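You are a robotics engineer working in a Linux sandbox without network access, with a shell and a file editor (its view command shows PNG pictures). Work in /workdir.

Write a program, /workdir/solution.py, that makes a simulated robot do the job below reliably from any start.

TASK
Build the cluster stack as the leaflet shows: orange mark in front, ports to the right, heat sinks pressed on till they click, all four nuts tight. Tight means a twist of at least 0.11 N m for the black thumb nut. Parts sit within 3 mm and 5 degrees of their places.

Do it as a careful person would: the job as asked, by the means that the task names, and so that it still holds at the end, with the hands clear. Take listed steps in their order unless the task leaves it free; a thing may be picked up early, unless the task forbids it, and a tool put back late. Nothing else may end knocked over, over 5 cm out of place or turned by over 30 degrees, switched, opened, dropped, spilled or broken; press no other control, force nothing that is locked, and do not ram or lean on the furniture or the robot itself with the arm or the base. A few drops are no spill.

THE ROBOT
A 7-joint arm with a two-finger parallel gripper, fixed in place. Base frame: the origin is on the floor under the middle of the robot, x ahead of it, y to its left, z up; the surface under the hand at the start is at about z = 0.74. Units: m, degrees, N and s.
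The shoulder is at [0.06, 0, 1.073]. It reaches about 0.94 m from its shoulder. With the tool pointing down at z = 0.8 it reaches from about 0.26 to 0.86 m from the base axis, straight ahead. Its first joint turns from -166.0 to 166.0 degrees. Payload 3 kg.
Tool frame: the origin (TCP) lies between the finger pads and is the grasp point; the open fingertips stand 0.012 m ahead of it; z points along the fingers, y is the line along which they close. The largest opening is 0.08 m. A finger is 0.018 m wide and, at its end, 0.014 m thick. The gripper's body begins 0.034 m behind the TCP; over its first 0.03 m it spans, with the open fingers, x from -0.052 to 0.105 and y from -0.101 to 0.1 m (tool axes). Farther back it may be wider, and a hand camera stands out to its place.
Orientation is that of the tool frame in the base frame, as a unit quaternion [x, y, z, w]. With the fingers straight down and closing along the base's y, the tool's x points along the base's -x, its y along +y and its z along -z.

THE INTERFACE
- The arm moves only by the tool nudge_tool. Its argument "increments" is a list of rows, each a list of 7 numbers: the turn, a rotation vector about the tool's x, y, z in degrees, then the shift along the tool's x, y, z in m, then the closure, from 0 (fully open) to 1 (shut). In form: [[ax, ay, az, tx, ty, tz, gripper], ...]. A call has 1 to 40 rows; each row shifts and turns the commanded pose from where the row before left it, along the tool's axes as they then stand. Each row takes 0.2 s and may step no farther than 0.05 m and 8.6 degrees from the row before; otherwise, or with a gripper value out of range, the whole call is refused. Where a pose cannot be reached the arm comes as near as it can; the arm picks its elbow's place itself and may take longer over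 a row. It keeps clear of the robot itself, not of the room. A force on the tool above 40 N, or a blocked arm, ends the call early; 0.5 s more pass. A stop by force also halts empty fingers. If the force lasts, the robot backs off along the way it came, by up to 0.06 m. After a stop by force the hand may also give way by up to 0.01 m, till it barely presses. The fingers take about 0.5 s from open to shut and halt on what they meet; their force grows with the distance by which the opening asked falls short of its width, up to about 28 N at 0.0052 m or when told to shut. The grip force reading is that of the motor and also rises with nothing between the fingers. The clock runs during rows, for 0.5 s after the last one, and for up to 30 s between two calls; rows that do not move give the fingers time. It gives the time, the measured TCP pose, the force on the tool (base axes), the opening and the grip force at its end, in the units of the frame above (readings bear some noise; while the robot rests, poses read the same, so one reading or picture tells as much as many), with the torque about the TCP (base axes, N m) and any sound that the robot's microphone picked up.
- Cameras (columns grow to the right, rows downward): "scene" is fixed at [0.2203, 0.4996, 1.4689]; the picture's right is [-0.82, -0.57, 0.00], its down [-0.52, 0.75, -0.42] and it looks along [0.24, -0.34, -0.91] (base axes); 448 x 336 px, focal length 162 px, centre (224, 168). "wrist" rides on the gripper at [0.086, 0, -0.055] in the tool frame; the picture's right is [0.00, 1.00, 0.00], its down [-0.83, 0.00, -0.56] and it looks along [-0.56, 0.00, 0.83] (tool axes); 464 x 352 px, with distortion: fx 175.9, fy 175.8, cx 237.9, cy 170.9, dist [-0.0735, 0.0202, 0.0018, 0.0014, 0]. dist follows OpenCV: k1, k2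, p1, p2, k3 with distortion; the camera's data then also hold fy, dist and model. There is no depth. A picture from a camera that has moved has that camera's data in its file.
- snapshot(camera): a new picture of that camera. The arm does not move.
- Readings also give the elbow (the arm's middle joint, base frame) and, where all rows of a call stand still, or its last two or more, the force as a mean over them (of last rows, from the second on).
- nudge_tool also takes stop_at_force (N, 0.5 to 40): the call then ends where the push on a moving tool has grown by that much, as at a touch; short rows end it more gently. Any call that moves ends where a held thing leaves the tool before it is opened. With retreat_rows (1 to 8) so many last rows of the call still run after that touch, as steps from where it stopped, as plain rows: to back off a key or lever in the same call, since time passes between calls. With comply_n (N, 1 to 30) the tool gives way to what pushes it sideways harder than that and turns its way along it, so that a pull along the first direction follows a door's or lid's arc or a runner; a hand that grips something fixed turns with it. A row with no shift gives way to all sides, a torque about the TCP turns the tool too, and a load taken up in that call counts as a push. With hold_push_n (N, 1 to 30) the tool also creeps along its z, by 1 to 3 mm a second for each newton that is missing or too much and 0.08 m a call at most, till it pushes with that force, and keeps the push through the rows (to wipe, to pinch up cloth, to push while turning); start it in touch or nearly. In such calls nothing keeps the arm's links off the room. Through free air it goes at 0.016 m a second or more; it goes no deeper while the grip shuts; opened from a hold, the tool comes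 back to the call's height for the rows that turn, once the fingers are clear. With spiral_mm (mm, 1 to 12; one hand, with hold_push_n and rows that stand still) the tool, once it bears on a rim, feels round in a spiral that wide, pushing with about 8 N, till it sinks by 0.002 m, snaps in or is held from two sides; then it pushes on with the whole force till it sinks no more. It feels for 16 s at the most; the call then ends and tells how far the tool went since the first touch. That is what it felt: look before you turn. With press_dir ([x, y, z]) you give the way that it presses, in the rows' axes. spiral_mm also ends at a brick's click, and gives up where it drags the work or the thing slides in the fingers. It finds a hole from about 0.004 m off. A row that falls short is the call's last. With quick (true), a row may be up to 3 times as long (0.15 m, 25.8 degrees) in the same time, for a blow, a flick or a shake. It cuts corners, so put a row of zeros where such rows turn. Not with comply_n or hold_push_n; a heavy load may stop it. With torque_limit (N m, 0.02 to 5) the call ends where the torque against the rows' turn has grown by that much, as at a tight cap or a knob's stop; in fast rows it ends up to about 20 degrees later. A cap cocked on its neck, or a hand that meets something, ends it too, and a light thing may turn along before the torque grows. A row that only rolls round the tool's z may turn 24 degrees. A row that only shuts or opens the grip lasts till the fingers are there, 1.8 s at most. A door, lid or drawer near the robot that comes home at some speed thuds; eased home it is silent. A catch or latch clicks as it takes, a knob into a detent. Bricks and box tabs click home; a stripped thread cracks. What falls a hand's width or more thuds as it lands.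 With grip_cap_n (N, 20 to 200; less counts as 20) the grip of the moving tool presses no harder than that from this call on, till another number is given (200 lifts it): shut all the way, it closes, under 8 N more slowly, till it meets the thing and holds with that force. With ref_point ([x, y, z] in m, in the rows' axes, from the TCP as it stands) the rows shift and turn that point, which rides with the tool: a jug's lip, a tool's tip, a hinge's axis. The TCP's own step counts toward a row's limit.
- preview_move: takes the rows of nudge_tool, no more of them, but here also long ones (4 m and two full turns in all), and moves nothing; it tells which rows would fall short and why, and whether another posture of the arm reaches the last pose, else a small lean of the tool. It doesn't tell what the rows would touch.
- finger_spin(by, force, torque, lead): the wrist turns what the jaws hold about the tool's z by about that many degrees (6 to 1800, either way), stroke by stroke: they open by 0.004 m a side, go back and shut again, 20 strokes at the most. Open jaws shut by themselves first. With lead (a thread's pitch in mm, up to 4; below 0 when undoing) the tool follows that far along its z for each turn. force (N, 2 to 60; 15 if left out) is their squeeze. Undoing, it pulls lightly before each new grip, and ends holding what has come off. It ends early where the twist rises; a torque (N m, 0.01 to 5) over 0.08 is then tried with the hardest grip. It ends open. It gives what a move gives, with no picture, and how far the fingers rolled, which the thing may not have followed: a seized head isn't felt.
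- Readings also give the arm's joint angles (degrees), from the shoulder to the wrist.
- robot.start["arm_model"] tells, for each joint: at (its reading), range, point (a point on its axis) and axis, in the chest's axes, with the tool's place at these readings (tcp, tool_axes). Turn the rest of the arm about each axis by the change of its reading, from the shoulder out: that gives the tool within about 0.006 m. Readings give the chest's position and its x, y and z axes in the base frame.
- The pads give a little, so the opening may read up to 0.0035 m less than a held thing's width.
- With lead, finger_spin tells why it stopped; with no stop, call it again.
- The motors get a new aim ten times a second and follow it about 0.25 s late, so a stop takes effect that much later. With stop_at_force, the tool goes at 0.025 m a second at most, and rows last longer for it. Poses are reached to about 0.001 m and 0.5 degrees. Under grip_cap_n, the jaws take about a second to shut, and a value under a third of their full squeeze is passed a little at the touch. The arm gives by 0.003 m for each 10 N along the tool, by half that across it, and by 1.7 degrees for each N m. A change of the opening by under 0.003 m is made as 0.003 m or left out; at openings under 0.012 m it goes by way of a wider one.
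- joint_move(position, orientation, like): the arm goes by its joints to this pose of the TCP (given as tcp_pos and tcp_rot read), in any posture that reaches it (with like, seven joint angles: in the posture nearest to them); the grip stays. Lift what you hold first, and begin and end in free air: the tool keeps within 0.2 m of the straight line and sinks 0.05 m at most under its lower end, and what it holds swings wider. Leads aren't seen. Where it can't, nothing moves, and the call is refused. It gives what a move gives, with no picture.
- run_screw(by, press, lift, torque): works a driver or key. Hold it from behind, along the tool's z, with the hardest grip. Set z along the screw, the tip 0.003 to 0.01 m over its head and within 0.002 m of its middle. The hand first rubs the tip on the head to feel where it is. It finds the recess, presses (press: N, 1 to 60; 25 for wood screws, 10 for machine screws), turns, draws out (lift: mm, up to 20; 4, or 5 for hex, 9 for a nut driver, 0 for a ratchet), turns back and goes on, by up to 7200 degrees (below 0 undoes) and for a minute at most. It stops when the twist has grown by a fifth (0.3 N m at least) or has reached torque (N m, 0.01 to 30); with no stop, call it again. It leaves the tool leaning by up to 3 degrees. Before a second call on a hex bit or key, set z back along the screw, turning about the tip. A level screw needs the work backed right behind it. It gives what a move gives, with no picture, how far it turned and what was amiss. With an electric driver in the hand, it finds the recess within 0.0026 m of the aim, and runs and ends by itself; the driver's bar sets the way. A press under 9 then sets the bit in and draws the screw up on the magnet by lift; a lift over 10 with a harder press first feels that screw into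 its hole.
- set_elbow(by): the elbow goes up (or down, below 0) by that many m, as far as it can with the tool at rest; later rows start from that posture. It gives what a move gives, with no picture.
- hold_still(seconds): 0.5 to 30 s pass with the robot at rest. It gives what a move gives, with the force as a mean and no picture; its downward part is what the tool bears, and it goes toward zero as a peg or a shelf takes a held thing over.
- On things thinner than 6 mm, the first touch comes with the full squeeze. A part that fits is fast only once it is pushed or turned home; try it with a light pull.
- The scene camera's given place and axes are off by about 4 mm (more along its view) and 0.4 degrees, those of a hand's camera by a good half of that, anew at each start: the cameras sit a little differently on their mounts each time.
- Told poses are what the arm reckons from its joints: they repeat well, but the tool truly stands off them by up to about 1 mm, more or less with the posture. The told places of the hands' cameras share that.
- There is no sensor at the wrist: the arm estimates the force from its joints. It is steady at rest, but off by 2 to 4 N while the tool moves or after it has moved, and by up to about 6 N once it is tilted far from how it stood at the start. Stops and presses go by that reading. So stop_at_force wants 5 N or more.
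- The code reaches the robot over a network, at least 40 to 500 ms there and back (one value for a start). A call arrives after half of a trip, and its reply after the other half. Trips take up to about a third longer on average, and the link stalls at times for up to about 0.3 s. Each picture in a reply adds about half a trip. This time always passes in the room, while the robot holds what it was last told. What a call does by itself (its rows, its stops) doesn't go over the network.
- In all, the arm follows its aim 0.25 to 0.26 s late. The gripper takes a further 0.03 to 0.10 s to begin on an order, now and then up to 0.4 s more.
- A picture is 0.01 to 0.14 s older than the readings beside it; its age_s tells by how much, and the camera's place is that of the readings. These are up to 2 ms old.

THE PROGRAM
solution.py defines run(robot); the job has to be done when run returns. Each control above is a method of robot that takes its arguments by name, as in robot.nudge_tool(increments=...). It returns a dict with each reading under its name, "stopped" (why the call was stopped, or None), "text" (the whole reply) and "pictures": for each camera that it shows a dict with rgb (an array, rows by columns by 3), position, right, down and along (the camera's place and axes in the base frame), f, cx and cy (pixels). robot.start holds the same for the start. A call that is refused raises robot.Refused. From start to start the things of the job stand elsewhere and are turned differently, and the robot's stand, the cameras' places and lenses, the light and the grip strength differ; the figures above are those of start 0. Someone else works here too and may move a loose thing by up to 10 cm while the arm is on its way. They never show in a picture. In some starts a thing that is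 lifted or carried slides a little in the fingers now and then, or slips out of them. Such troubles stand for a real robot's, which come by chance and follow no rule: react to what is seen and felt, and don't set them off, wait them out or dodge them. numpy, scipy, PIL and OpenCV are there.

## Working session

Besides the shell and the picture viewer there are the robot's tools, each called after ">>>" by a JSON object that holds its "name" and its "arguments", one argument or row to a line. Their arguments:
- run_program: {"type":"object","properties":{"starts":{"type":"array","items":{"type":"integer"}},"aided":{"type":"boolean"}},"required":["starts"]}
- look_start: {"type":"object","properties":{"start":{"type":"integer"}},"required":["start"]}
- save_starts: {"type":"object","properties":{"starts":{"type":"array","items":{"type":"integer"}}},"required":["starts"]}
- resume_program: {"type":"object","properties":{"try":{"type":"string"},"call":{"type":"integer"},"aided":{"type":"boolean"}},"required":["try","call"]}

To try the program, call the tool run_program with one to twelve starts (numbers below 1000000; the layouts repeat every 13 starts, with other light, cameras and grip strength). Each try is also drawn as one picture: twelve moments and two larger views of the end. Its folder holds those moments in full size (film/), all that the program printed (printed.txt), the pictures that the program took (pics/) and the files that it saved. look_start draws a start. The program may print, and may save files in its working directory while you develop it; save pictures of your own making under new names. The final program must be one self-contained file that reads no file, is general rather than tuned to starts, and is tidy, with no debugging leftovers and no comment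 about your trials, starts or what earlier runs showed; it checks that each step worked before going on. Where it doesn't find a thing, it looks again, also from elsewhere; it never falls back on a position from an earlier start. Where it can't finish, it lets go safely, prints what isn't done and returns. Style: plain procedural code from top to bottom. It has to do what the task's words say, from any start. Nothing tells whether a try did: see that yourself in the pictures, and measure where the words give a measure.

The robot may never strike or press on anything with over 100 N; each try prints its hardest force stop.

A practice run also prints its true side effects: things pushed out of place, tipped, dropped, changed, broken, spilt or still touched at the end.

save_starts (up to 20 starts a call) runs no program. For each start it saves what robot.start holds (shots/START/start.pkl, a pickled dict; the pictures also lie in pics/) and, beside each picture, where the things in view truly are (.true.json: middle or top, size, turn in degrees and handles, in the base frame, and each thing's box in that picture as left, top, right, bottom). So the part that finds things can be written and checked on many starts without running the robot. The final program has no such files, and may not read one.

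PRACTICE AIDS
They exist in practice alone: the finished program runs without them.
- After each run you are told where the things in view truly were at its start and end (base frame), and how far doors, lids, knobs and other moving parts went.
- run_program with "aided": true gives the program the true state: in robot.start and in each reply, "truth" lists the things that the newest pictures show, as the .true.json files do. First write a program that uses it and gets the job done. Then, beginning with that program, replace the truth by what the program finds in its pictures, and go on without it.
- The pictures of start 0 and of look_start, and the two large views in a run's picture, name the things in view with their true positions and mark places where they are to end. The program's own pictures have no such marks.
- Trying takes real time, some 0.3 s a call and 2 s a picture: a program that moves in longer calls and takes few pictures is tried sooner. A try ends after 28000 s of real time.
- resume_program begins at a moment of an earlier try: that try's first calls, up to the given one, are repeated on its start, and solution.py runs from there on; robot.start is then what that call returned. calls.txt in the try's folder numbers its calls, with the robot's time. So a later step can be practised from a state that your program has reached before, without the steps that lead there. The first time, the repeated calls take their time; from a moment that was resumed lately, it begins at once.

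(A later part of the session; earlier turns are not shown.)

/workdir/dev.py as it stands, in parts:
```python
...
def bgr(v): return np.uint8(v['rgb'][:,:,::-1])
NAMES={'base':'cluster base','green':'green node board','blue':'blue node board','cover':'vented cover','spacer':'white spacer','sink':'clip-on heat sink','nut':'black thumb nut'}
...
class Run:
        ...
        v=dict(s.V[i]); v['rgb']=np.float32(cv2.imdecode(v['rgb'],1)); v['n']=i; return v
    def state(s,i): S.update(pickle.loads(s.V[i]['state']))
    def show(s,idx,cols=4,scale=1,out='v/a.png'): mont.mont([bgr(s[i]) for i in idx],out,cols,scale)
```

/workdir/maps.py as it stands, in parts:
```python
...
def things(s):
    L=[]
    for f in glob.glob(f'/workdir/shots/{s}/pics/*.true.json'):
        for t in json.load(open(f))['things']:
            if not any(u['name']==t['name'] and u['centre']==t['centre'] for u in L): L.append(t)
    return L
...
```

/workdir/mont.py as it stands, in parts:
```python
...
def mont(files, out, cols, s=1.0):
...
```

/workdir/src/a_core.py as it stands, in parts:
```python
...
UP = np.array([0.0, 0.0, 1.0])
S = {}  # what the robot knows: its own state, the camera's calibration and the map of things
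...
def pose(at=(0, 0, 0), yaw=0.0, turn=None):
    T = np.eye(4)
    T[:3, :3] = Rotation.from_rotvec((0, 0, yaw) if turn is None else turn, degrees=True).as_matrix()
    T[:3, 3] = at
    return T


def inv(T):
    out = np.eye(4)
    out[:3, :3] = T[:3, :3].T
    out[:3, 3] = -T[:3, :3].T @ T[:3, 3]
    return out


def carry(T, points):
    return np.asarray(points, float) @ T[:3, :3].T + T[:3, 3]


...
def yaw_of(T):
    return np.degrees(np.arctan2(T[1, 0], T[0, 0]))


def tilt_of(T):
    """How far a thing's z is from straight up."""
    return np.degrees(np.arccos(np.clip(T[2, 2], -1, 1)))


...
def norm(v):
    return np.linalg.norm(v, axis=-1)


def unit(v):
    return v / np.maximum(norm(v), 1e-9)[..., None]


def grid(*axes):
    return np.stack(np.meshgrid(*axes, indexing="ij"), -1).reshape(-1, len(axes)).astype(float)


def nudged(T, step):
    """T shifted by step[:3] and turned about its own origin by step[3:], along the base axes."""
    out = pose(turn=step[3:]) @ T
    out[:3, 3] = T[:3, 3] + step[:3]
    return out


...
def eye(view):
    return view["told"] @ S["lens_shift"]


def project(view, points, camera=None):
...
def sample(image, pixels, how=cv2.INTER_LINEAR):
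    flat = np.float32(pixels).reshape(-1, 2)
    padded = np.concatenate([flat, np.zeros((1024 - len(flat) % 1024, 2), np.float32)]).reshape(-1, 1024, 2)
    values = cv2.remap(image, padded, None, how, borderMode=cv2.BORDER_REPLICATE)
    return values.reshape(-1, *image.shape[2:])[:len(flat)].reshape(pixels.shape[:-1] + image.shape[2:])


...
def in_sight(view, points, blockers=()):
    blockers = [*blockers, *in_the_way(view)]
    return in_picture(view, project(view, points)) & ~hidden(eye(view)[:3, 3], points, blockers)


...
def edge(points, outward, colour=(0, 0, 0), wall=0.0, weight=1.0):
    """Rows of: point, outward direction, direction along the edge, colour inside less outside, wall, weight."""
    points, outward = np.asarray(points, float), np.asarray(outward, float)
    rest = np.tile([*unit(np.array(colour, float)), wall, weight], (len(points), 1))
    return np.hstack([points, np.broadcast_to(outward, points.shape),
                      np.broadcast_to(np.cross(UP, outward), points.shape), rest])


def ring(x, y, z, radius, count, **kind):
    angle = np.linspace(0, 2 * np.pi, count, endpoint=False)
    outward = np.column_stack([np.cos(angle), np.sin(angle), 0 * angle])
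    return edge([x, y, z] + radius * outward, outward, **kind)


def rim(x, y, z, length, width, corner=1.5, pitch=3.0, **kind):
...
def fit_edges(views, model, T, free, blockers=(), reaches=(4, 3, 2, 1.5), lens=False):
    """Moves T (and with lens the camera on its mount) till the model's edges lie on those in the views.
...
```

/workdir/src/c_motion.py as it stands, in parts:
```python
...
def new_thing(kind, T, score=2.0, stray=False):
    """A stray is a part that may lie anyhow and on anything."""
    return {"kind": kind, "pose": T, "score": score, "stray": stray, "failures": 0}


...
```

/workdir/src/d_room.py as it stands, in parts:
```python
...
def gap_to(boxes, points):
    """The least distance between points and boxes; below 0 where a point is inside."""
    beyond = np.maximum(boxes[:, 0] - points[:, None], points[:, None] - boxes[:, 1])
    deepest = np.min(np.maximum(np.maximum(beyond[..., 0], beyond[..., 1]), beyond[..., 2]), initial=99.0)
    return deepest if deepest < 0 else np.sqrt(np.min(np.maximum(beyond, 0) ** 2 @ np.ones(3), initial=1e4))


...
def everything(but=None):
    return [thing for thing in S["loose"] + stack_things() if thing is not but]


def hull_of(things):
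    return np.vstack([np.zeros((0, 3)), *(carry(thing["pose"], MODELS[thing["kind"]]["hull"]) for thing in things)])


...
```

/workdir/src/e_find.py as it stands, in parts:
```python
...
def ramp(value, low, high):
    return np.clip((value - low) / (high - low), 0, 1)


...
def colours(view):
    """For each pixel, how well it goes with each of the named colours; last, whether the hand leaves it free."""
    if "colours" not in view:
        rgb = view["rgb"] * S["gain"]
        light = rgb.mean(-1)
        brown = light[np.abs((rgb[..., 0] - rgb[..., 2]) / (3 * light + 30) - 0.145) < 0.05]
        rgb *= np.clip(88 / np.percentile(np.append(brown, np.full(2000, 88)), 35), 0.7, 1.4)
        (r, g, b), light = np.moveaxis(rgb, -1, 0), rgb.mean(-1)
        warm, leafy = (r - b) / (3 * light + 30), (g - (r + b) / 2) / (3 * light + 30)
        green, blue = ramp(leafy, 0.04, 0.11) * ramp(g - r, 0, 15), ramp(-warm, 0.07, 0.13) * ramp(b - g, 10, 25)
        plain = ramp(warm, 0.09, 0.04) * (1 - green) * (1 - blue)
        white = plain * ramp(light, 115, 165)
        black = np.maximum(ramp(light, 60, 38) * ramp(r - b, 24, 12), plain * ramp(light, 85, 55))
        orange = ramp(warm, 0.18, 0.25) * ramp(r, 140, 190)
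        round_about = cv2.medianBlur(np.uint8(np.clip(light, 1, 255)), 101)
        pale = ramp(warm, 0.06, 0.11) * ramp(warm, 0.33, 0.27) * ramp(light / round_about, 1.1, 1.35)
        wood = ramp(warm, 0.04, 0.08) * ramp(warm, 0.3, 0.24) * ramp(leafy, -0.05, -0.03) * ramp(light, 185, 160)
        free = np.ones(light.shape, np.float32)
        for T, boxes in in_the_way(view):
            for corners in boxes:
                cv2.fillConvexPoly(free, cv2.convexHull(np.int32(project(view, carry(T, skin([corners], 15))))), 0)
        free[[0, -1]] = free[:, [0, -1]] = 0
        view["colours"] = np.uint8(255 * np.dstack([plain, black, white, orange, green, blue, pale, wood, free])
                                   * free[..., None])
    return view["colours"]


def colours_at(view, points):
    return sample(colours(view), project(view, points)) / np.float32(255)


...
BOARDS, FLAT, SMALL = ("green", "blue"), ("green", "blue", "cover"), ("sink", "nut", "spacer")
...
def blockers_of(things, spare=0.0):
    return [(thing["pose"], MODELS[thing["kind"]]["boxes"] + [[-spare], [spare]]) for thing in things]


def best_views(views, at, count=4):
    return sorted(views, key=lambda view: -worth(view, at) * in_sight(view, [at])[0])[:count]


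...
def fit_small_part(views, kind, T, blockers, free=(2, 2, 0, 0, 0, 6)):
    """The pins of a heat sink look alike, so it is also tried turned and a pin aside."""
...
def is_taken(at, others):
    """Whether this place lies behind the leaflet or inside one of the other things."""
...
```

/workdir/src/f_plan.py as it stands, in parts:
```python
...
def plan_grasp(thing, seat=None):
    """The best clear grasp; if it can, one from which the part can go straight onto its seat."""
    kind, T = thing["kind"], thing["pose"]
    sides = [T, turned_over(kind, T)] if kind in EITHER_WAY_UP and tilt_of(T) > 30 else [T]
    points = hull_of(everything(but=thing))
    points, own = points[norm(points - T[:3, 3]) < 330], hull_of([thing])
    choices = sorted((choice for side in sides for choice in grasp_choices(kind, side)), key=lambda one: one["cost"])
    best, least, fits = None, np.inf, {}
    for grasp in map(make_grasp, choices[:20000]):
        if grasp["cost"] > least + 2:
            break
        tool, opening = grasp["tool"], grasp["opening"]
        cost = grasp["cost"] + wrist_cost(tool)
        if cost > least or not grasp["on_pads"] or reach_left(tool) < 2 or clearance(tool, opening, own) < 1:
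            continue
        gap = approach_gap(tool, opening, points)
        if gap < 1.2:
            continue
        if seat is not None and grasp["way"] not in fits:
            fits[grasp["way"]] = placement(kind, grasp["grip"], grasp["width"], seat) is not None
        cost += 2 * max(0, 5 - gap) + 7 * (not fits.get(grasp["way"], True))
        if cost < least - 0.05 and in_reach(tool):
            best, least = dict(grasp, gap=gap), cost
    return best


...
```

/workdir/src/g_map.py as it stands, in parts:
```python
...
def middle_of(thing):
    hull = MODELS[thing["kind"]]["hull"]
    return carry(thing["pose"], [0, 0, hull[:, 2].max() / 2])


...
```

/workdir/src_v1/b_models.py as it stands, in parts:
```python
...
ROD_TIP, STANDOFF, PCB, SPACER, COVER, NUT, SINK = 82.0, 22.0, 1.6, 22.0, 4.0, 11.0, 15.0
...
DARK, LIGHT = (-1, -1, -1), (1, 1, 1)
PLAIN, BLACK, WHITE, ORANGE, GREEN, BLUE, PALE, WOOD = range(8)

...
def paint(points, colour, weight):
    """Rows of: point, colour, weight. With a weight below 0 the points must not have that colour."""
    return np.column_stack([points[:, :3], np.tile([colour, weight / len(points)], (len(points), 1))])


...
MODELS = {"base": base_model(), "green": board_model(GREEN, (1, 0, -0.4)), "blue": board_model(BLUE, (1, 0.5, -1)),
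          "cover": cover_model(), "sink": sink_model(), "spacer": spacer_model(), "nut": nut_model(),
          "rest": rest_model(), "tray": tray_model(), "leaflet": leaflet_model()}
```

View /workdir/v/a.png

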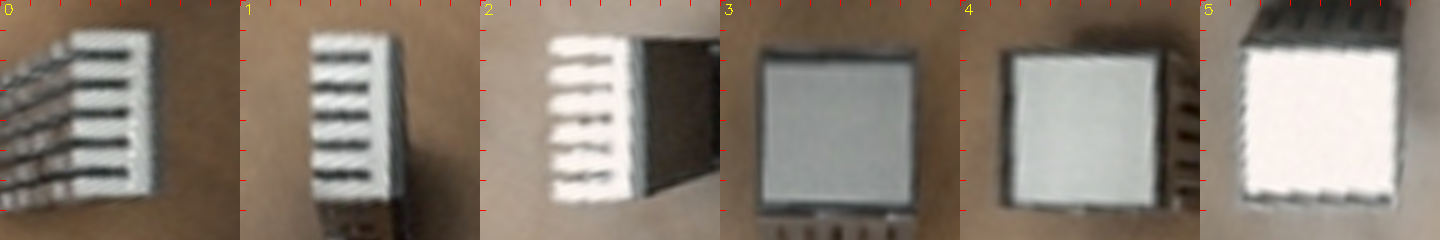

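```bash
cd /workdir; python3 - <<'E'
def sub(f,a,b,n=1):
    s=open(f).read(); assert s.count(a)>=1,(f,a); open(f,'w').write(s.replace(a,b) if n==0 else s.replace(a,b,n))
sub('src/b_models.py','PLAIN, BLACK, WHITE, ORANGE, GREEN, BLUE, PALE, WOOD = range(8)','PLAIN, BLACK, WHITE, SHINY, ORANGE, GREEN, BLUE, PALE, WOOD = range(9)')
f='src/e_find.py'
sub(f,'''        pale = ramp(''','''        shiny = plain * ramp(light / round_about, 1.15, 1.5)
        pale = ramp(''')
sub(f,'''        view["colours"] = np.uint8(255 * np.dstack([plain, black, white, orange, green, blue, pale, wood, free])
                                   * free[..., None])''','''        layers = np.dstack([plain, black, white, shiny, orange, green, blue, pale, wood, free])
        view["colours"] = np.uint8(255 * layers * free[..., None])''')
E
cat > src/e_stray.py <<'E'


# ---------------------------------------------------------------- finding parts that have fallen

def slab(length, width, low, high):
    return grid((-length / 2, length / 2), (-width / 2, width / 2), (low, high))


def roller(radius, height):
    return np.vstack([ring(0, 0, z, radius, 16)[:, :3] for z in (0, height)])


def toppled(kind, turn, corners, edges, posts=()):
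    """A way to lie: the part's turn, the corners of what shows in its colour, and the edges that then face up.
    Corners and edges are given as they then lie, round the part's origin."""
    back, edges = pose(turn=-np.array(turn)), np.vstack(edges)
    edges[:, :9] = carry(back, edges[:, :9].reshape(-1, 3, 3)).reshape(-1, 9)
    return pose(turn=turn), carry(back, corners), dict(MODELS[kind], edges=edges, posts=list(posts))


def sink_on_its_side():
    """It shows a comb, with its teeth toward y."""
    teeth, top = 4.86 * (np.arange(6) - 2.5), 13.5
    edges = [*(edge(grid([x + 1.47 * side], (7, 9, 11, 13), [top]), (side, 0, 0), LIGHT, weight=0.5)
               for x in teeth for side in (-1, 1)),
             edge(grid(teeth, [SINK], [top]), (0, 1, 0), LIGHT), edge(grid(teeth[1:] - 2.43, [5.5], [top]), (0, 1, 0), LIGHT),
             edge(grid(np.arange(-12, 13, 2.4), [1.7], [top]), (0, -1, 0), LIGHT)]
    return toppled("sink", (-90, 0, 0), slab(27, 13.3, top, top) + (0, 8.3, 0), edges)


def on_its_side(kind, radius, length, colour):
    """A round part lies along x."""
    lying = pose(turn=(0, 90, 0))
    arcs = np.vstack([ring(0, 0, z, radius, 24)[7:18] for z in (0, length)])
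    return lying, roller(radius, length), dict(MODELS[kind], edges=arcs, posts=[(0, 0, radius, 1, length - 1, colour)])


def upright(kind, corners):
    return np.eye(4), corners, MODELS[kind]


# For each kind: its height, its colour, and the ways in which it may lie.
SOLIDS = {"green": (PCB, GREEN, [upright("green", slab(92, 58, 0, PCB))]),
          "blue": (PCB, BLUE, [upright("blue", slab(92, 58, 0, PCB))]),
          "cover": (COVER, ORANGE, [upright("cover", slab(92, 58, 0, COVER))]),
          "sink": (SINK, SHINY, [upright("sink", slab(27, 27, SINK, SINK)), sink_on_its_side(),
                                 toppled("sink", (180, 0, 0), slab(24, 24, -1, -1),
                                         [rim(0, 0, -1, 24.2, 24.2, corner=1, pitch=2.5, colour=LIGHT)])]),
          "spacer": (SPACER, SHINY, [upright("spacer", roller(6, SPACER)), on_its_side("spacer", 6, SPACER, (0, 0, 0))]),
          "nut": (NUT, BLACK, [upright("nut", roller(9, NUT)), on_its_side("nut", 9, NUT, DARK)])}
EITHER_WAY_UP = ("cover", "spacer", "nut")
COMPASS = ring(0, 0, 0, 1, 16)[:, :2]


def outline_scores(view, corners, colour):
    """For each set of corners: how much more of the colour lies just inside their outline than just outside."""
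    outermost = np.argmax(project(view, corners) @ COMPASS.T, 1)
    starts = np.take_along_axis(corners, outermost[..., None], 1)[:, :, None]
    ends = np.roll(starts, -1, 1)
    spots = project(view, starts + np.array([0.15, 0.38, 0.62, 0.85])[:, None] * (ends - starts))
    along = spots[:, :, 3:] - spots[:, :, :1]
    normal = unit(along)[..., ::-1] * (1, -1)
    inner = (spots + project(view, corners.mean(1))[:, None, None]) / 2
    pixels = np.stack([inner, spots - 1.3 * normal, spots + 1.3 * normal, spots + 3.5 * normal])
    seen = sample(np.ascontiguousarray(colours(view)[..., [colour, -1]]), pixels) / 255
    weight = norm(along) * seen[..., 1].min(0)
    contrast = np.tensordot([0.3, 0.7, -0.6, -0.4], seen[..., 0], 1)
    return np.sum(weight * contrast, (1, 2)) / np.maximum(weight.sum((1, 2)), 2.8 * norm(along).sum((1, 2)) + 1e-6)


def search_outline(views, corners, colour, T, free, rounds, tries):
    centre = pose(corners.mean(0))
    corners, T = corners - corners.mean(0), T @ centre
    dice, mean, spread = np.random.default_rng(0), np.zeros(6), np.array(free, float)
    for _ in range(rounds):
        steps = np.vstack([mean, mean + spread * dice.standard_normal((tries, 6))])
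        turns = Rotation.from_rotvec(steps[:, 3:], degrees=True).as_matrix() @ T[:3, :3]
        moved = corners @ turns.transpose(0, 2, 1) + (T[:3, 3] + steps[:, :3])[:, None]
        sunk = np.maximum(S["table"] - moved[..., 2].min(1), 0)
        steps[:, 2], moved = steps[:, 2] + sunk, moved + sunk[:, None, None] * UP
        scores = np.mean([outline_scores(view, moved, colour) for view in views], 0)
        elite = steps[np.argsort(-scores)[:tries // 8]]
        mean, spread = elite.mean(0), 0.6 * elite.std(0) + 0.4 * spread
    return nudged(T, mean) @ inv(centre), float(scores.max())


def fit_outline(views, corners, colour, at, turns, tip):
    """The pose near a place, and within about tip of one of the turns, whose outline shows best, and its score."""
    size = norm(corners - corners.mean(0)).max()
    starts = [pose(at) @ turn @ pose(-corners.mean(0)) for turn in turns]
    rough = [search_outline(views, corners, colour, T, [size / 5] * 3 + [tip, tip, 16], 5, 40) for T in starts]
    return max((search_outline(views, corners, colour, T, [size / 12] * 3 + [tip / 2, tip / 2, 8], 12, 64)
                for T, _ in sorted(rough, key=lambda fit: -fit[1])[:3]), key=lambda fit: fit[1])


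def turned_about_middle(kind, T, turn):
    middle = pose(SOLIDS[kind][0] / 2 * UP)
    return T @ middle @ pose(turn=turn) @ inv(middle)


def fit_flat_stray(views, kind, at, blockers):
    """The pose of a board or the cover, and how sure it is. An outline leaves open which face is up."""
    _, colour, ((_, corners, model),) = SOLIDS[kind]
    tips = [(0, 0, 0), *(55 * ring(0, 0, 0, 1, 4)[:, :3])]
    T, score = fit_outline(views, corners, colour, at,
                           [pose(yaw=yaw) @ pose(turn=tip) for tip in tips for yaw in range(0, 180, 36)], 16)
    T = turned_about_middle(kind, T, (180, 0, 0)) if T[2, 2] < 0 else T
    sides = [turned_about_middle(kind, T, turn) for turn in ((0, 0, 0), (0, 0, 180), (180, 0, 0), (0, 180, 0))]
    fitted, support = max((fit_edges(views, model, side, [2, 2, 2, 4, 4, 4], blockers)
                           for side in sides[:2 if tilt_of(T) < 65 else 4]), key=lambda fit: fit[1])
    bare = carry(T, grid((-36, -8, 36), (-8, 0, 8), [0]))
    if support > 0.66 or (kind in BOARDS and np.mean([colours_at(view, bare)[:, colour] for view in views]) < 0.55):
        return fitted, score + support * (support > 0.66)
    if kind in BOARDS:  # On its face, a board stands highest at the end that has the ports.
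        return max(sides[2:], key=lambda side: side[2, 0]), score
    return T, score


def fit_small_stray(views, kind, at, blockers):
    """The pose of a small part, however it lies, and how sure it is."""
    _, colour, ways = SOLIDS[kind]
    fits = []
    for tip, (turn, corners, model) in itertools.product((0, 14), ways):
        T, score = fit_outline(views, corners, colour, at, [pose(yaw=yaw) @ turn for yaw in range(0, 180, 30)], tip)
        free = [2, 2, 2, tip / 3, tip / 3, 5]
        if model is MODELS[kind] and kind == "sink":
            T, support = fit_small_part(views, kind, T, blockers, free)
        else:
            about = carry(T, corners.mean(0))
            starts = [T, pose(about, 180) @ pose(-about) @ T] if kind == "sink" else [T]
            T, support = max((fit_edges(views, model, start, free, blockers) for start in starts), key=lambda f: f[1])
        fits.append((T, score, support))
        if support > 0.9 and score > 0.25:
            break
    T, score, support = max(fits, key=lambda fit: fit[1] + 2 * fit[2] - min(tilt_of(fit[0]) % 90, -tilt_of(fit[0]) % 90) / 200)
    S["dbg"] = (score, support)
    return T, (score + support) * (support > 0.62 and score > 0.2)


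def rests_on(thing, others):
    """Whether a part lies on the table or on one of the other things."""
    shape = hull_of([thing])
    gap = min((gap_to(boxes, carry(inv(T), shape - 2 * UP)) for T, boxes in blockers_of(others)), default=99)
    return abs(shape[:, 2].min() - S["table"]) < 3.5 or (gap < 5 and shape[:, 2].min() > S["table"])


def detect_strays(views, kind, middle, half, heights, others):
    """Parts of a kind within a square, however they lie and at any of these heights; the clearest first."""
    _, colour, ((_, corners, _), *_) = SOLIDS[kind]
    size = norm(corners - corners.mean(0)).max()
    stencil = np.vstack([paint(ring(0, 0, 0, size * share, 16), colour, weight)
                         for share, weight in ((0.15, 0.5), (0.35, 0.5), (1.2, -1))])
    spots = [(score, T[:3, 3] + height * UP) for height in heights
             for T, score in scan(views, stencil, middle, half, height, 4 if kind in FLAT else 2, [0], 24)]
    blockers, tried, found = blockers_of(others), [], []
    for _, at in sorted(spots, key=lambda spot: -spot[0]):
        if len(tried) == (3 if kind in FLAT else 8) or any(norm(at - old) < size for old in tried):
            continue
        points = at + 5 * grid((-1, 1), (-1, 1), (0, 1))
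        near = best_views([view for view in views if in_sight(view, points, blockers).mean() > 0.6], at)
        if len(near) < 2 or is_taken(at, [one for one in others + found if kind in SMALL or one["kind"] == "leaflet"]):
            continue
        tried.append(at)
        thing = new_thing(kind, *(fit_flat_stray if kind in FLAT else fit_small_stray)(near, kind, at, blockers), True)
        thing["dbg"] = S.get("dbg"), at.round()
        S.setdefault("tried", []).append(thing)
        if thing["score"] > 0.5 and (kind in FLAT or (rests_on(thing, others)
                                                      and not is_taken(middle_of(thing), others + found))):
            found.append(thing)
    return sorted(found, key=lambda thing: -thing["score"])
E
sed -i 's/turned_over(kind, T)/turned_about_middle(kind, T, (180, 0, 0))/' src/f_plan.py
python3 - <<'E'
s=open('/workdir/dev.py').read()
s=s.replace("""    def state(s,i): S.update(pickle.loads(s.V[i]['state']))""","""    def state(s,i):
        S.update(pickle.loads(s.V[i]['state']))
        for t in S['loose']: t.setdefault('stray',False)""")
open('/workdir/dev.py','w').write(s)
E
cat > stray.py <<'E'
from dev import *
def drawsolid(v,things,s=2,crop=420,c=None):
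    im=cv2.resize(bgr(v),None,fx=s,fy=s,interpolation=cv2.INTER_CUBIC)
    for k,t in enumerate(things):
        p=project(v,hull_of([t])); cv2.polylines(im,[cv2.convexHull(np.int32((p+.5)*s*16))],True,(255,0,255) if k==0 else (0,255,255),1,cv2.LINE_AA,4)
        if c is None: c=(p.mean(0)+.5)*s
    return cv2.getRectSubPix(im,(crop,crop),tuple(map(float,np.round(c if c is not None else [464,352]))))
def check(r,idx,kind,at=None,half=130,heights=range(6,96,8),si=None,all=False):
    V=[r[i] for i in idx]; r.state(idx[0] if si is None else si); S['loose']=[t for t in S['loose'] if t['kind']!=kind or (kind in SMALL and not t['stray'])]
    at=S['base']['pose'][:3,3] if at is None else at; t0=time.time(); S['tried']=[]
    F=detect_strays(V,kind,at,half,heights,everything())
    tr=[t for v in V for t in v['truth'] or [] if t['name']==NAMES[kind]]
    print(r.d[-11:],idx[0],kind,'%.1fs'%(time.time()-t0))
    for t in (S['tried'] if all or not F else F)[:5]:
        c=middle_of(t); u=min(tr,key=lambda u:norm(np.array(u['centre'])*1000-c)) if tr else None
        print('   ','OK' if any(t is f for f in F) else '--',c.round(),'tilt %.0f yaw %.0f s %.2f'%(tilt_of(t['pose']),yaw_of(t['pose']),t['score']),np.round(t['dbg'][0],2) if kind in SMALL else '',u and ((np.array(u['centre'])*1000-c).round(),u['tilt'],u['yaw']))
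    return [drawsolid(v,F,2,230) for v in V[:3]]
if __name__=='__main__':
    ims=[]
    ims+=check(Run(25,27),[37,38,39],'green',(560,540))
    ims+=check(Run(25,29),[304,305,306],'cover')
    ims+=check(Run(26,27),[37,38,39],'green',si=36)
    ims+=check(Run(25,38),[71,72,73],'sink')
    ims+=check(Run(25,38),[84,85,86],'sink')
    r=Run(25,32); ims+=check(r,[58,59,60],'sink',(600,400),si=50)
    ims+=check(Run(25,36),[313,314,315],'nut')
    r=Run(26,37)
    for i,at in ((71,None),(74,(484,604)),(82,(234,712)),(194,None),(197,(502,478))): ims+=check(r,[i,i+1,i+2],'sink',at,45 if at else 140)
    ims+=check(r,[156,157,158],'spacer')
    r=Run(26,38); r.state(54); ims+=check(r,[54,55,56],'sink',si=38)
    mont.mont(ims,'v/a.png',6,1)
E
python3 stray.py 2>&1 | sed 's/array//g'
```

```text
025_start27 37 green 2.6s
    OK [553. 533. 755.] tilt 169 yaw 80 s 0.88  (([-1., -1.,  0.]), 167, -100.0)
025_start29 304 cover 2.2s
    OK [724.  21. 812.] tilt 19 yaw 48 s 1.66  (([ 0.,  1., -0.]), 18, -132.0)
026_start27 37 green 2.7s
    OK [444. 542. 795.] tilt 54 yaw 131 s 1.33  (([-0., -1., -1.]), 54, 131.0)
    OK [444. 542. 795.] tilt 54 yaw 131 s 1.21  (([-0., -1., -1.]), 54, 131.0)
025_start38 71 sink 19.3s
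    -- [483. 456. 765.] tilt 90 yaw -62 s 0.00 [0.64 0.59] (([-22.,  31.,   8.]), 6, -79.0)
    -- [542. 579. 821.] tilt 124 yaw -48 s 0.00 [0.27 0.33] (([-81., -92., -48.]), 6, -79.0)
    -- [491. 450. 811.] tilt 90 yaw 25 s 0.00 [0.36 0.36] (([-30.,  37., -38.]), 6, -79.0)
    -- [554. 599. 803.] tilt 96 yaw -117 s 0.00 [0.25 0.31] (([ -93., -112.,  -30.]), 6, -79.0)
    -- [393. 378. 752.] tilt 85 yaw 37 s 0.00 [0.63 0.36] (([ 68., 109.,  21.]), 6, -79.0)
025_start38 84 sink 17.9s
    -- [484. 456. 765.] tilt 90 yaw -63 s 0.00 [0.56 0.58] (([-15.,  22.,  21.]), 21, -9.0)
    -- [569. 557. 811.] tilt 72 yaw 145 s 0.00 [0.29 0.35] (([-100.,  -79.,  -25.]), 21, -9.0)
    -- [493. 449. 819.] tilt 90 yaw -154 s 0.00 [0.37 0.38] (([-24.,  29., -33.]), 21, -9.0)
    -- [452. 507. 760.] tilt 0 yaw 31 s 0.00 [0.27 0.41] (([  6., -18.,  13.]), 5, -75.0)
    -- [562. 552. 822.] tilt 67 yaw 125 s 0.00 [0.44 0.45] (([-93., -74., -36.]), 21, -9.0)
025_start32 58 sink 15.0s
    -- [560. 380. 817.] tilt 107 yaw -63 s 0.00 [0.34 0.33] (([ 40.,  19., -61.]), 0, -20.0)
    -- [474. 491. 780.] tilt 18 yaw 111 s 0.00 [0.35 0.4 ] (([126., -92., -24.]), 0, -20.0)
    -- [475. 518. 762.] tilt 90 yaw -13 s 0.00 [0.31 0.38] (([ 125., -119.,   -6.]), 0, -20.0)
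    -- [575. 373. 799.] tilt 111 yaw -158 s 0.00 [0.47 0.36] (([ 25.,  26., -43.]), 0, -20.0)
    -- [581. 274. 735.] tilt 90 yaw -136 s 0.00 [0.22 0.35] (([ 19., 125.,  21.]), 0, -20.0)
025_start36 313 nut 8.7s
    OK [422. 464. 745.] tilt 0 yaw -3 s 1.70 [0.77 0.93] (([ 0., -1.,  0.]), 0, 69.0)
    OK [412. 371. 798.] tilt 90 yaw 15 s 0.93 [0.26 0.67] (([-10.,  10.,  20.]), 0, -60.0)
026_start37 71 sink 17.0s
    -- [477. 606. 741.] tilt 90 yaw -123 s 0.00 [0.59 0.39] None
    -- [488. 571. 816.] tilt 105 yaw 129 s 0.00 [0.48 0.32] None
    -- [281. 595. 738.] tilt 5 yaw 46 s 0.00 [0.7  0.31] None
    -- [490. 581. 792.] tilt 106 yaw 129 s 0.00 [0.37 0.27] None
    -- [548. 675. 779.] tilt 102 yaw 112 s 0.00 [0.79 0.57] None
026_start37 74 sink 21.8s
    -- [487. 609. 738.] tilt 95 yaw 145 s 0.00 [0.63 0.36] None
    -- [484. 580. 782.] tilt 124 yaw 140 s 0.00 [0.46 0.4 ] None
    -- [463. 566. 803.] tilt 87 yaw -33 s 0.00 [0.34 0.29] None
    -- [438. 613. 800.] tilt 86 yaw -27 s 0.00 [0.31 0.27] None
    -- [523. 586. 816.] tilt 82 yaw 146 s 0.00 [0.58 0.36] None
026_start37 82 sink 16.9s
    OK [226. 713. 754.] tilt 90 yaw 83 s 1.80 [0.83 0.97] (([ 1., -1., -1.]), 90, -8.0)
026_start37 194 sink 17.2s
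    -- [496. 480. 741.] tilt 90 yaw -106 s 0.00 [0.68 0.38] (([ 7., -3.,  6.]), 180, -106.0)
    -- [541. 656. 787.] tilt 100 yaw 141 s 0.00 [0.82 0.55] (([-144.,  -96.,  -16.]), 0, -137.0)
    -- [544. 671. 782.] tilt 103 yaw 148 s 0.00 [0.8 0.6] (([-147., -111.,  -11.]), 0, -137.0)
    -- [425. 523. 789.] tilt 89 yaw 139 s 0.00 [0.66 0.35] (([-28.,  37., -18.]), 0, -137.0)
    -- [324. 455. 820.] tilt 81 yaw 127 s 0.00 [0.33 0.43] (([ 73., 105., -49.]), 0, -137.0)
026_start37 197 sink 22.6s
    -- [502. 485. 739.] tilt 90 yaw 163 s 0.00 [0.54 0.36] (([ 1., -8.,  8.]), 180, -106.0)
    -- [482. 493. 819.] tilt 90 yaw -102 s 0.00 [0.3  0.35] (([ 21., -16., -72.]), 180, -106.0)
    -- [545. 452. 811.] tilt 90 yaw -20 s 0.00 [0.25 0.25] (([-42.,  25., -64.]), 180, -106.0)
    -- [475. 488. 793.] tilt 94 yaw 163 s 0.00 [0.29 0.39] (([ 28., -11., -46.]), 180, -106.0)
    -- [524. 453. 792.] tilt 73 yaw 95 s 0.00 [0.28 0.3 ] (([-21.,  24., -45.]), 180, -106.0)
026_start37 156 spacer 8.6s
    OK [463. 500. 751.] tilt 0 yaw -25 s 1.87 [0.9  0.97] (([ 0., -0., -0.]), 0, 50.0)
    OK [297. 620. 745.] tilt 80 yaw -179 s 1.18 [0.44 0.74] (([ 64., -51.,  30.]), 0, -5.0)
026_start38 54 sink 16.1s
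    -- [568. 555. 809.] tilt 70 yaw 131 s 0.00 [0.43 0.37] (([-99., -86., -50.]), 0, -65.0)
    -- [552. 591. 814.] tilt 120 yaw 141 s 0.00 [0.27 0.38] (([ -83., -122.,  -55.]), 0, -65.0)
    -- [593. 611. 752.] tilt 14 yaw 77 s 0.00 [0.44 0.36] (([  80., -165.,   -5.]), 0, -65.0)
    -- [558. 602. 802.] tilt 0 yaw 52 s 0.00 [0.23 0.32] (([ -89., -133.,  -43.]), 0, -65.0)
    -- [559. 549. 821.] tilt 67 yaw 132 s 0.00 [0.39 0.33] (([-90., -80., -62.]), 0, -65.0)
```

```bash
cd /workdir; ls; wc -l src/*.py; cat build.sh
```

```text
__pycache__
ba.py
ba2.pkl
body.py
body10.py
body14.py
build.sh
dev.py
devrun.py
explib.py
far.py
inject.py
joint.py
lg.sh
lib10.py
lib15.py
maps.py
mkmaps.py
mont.py
moved.py
o.py
o1.txt
o2.py
o2.txt
pics
plantest.py
q.py
runs
shots
solution.py
src
src_v1
start0
stray.py
t1.py
t2.py
v
vis0.py
  285 src/a_core.py
  129 src/b_models.py
  133 src/c_motion.py
  147 src/d_room.py
  204 src/e_find.py
  170 src/e_stray.py
  152 src/f_plan.py
  236 src/g_map.py
  369 src/h_job.py
 1825 total
#!/bin/sh
cat src/*.py devrun.py $1 > solution.py && python3 -m py_compile solution.py && python3 -m pyflakes solution.py 2>/dev/null | head
```

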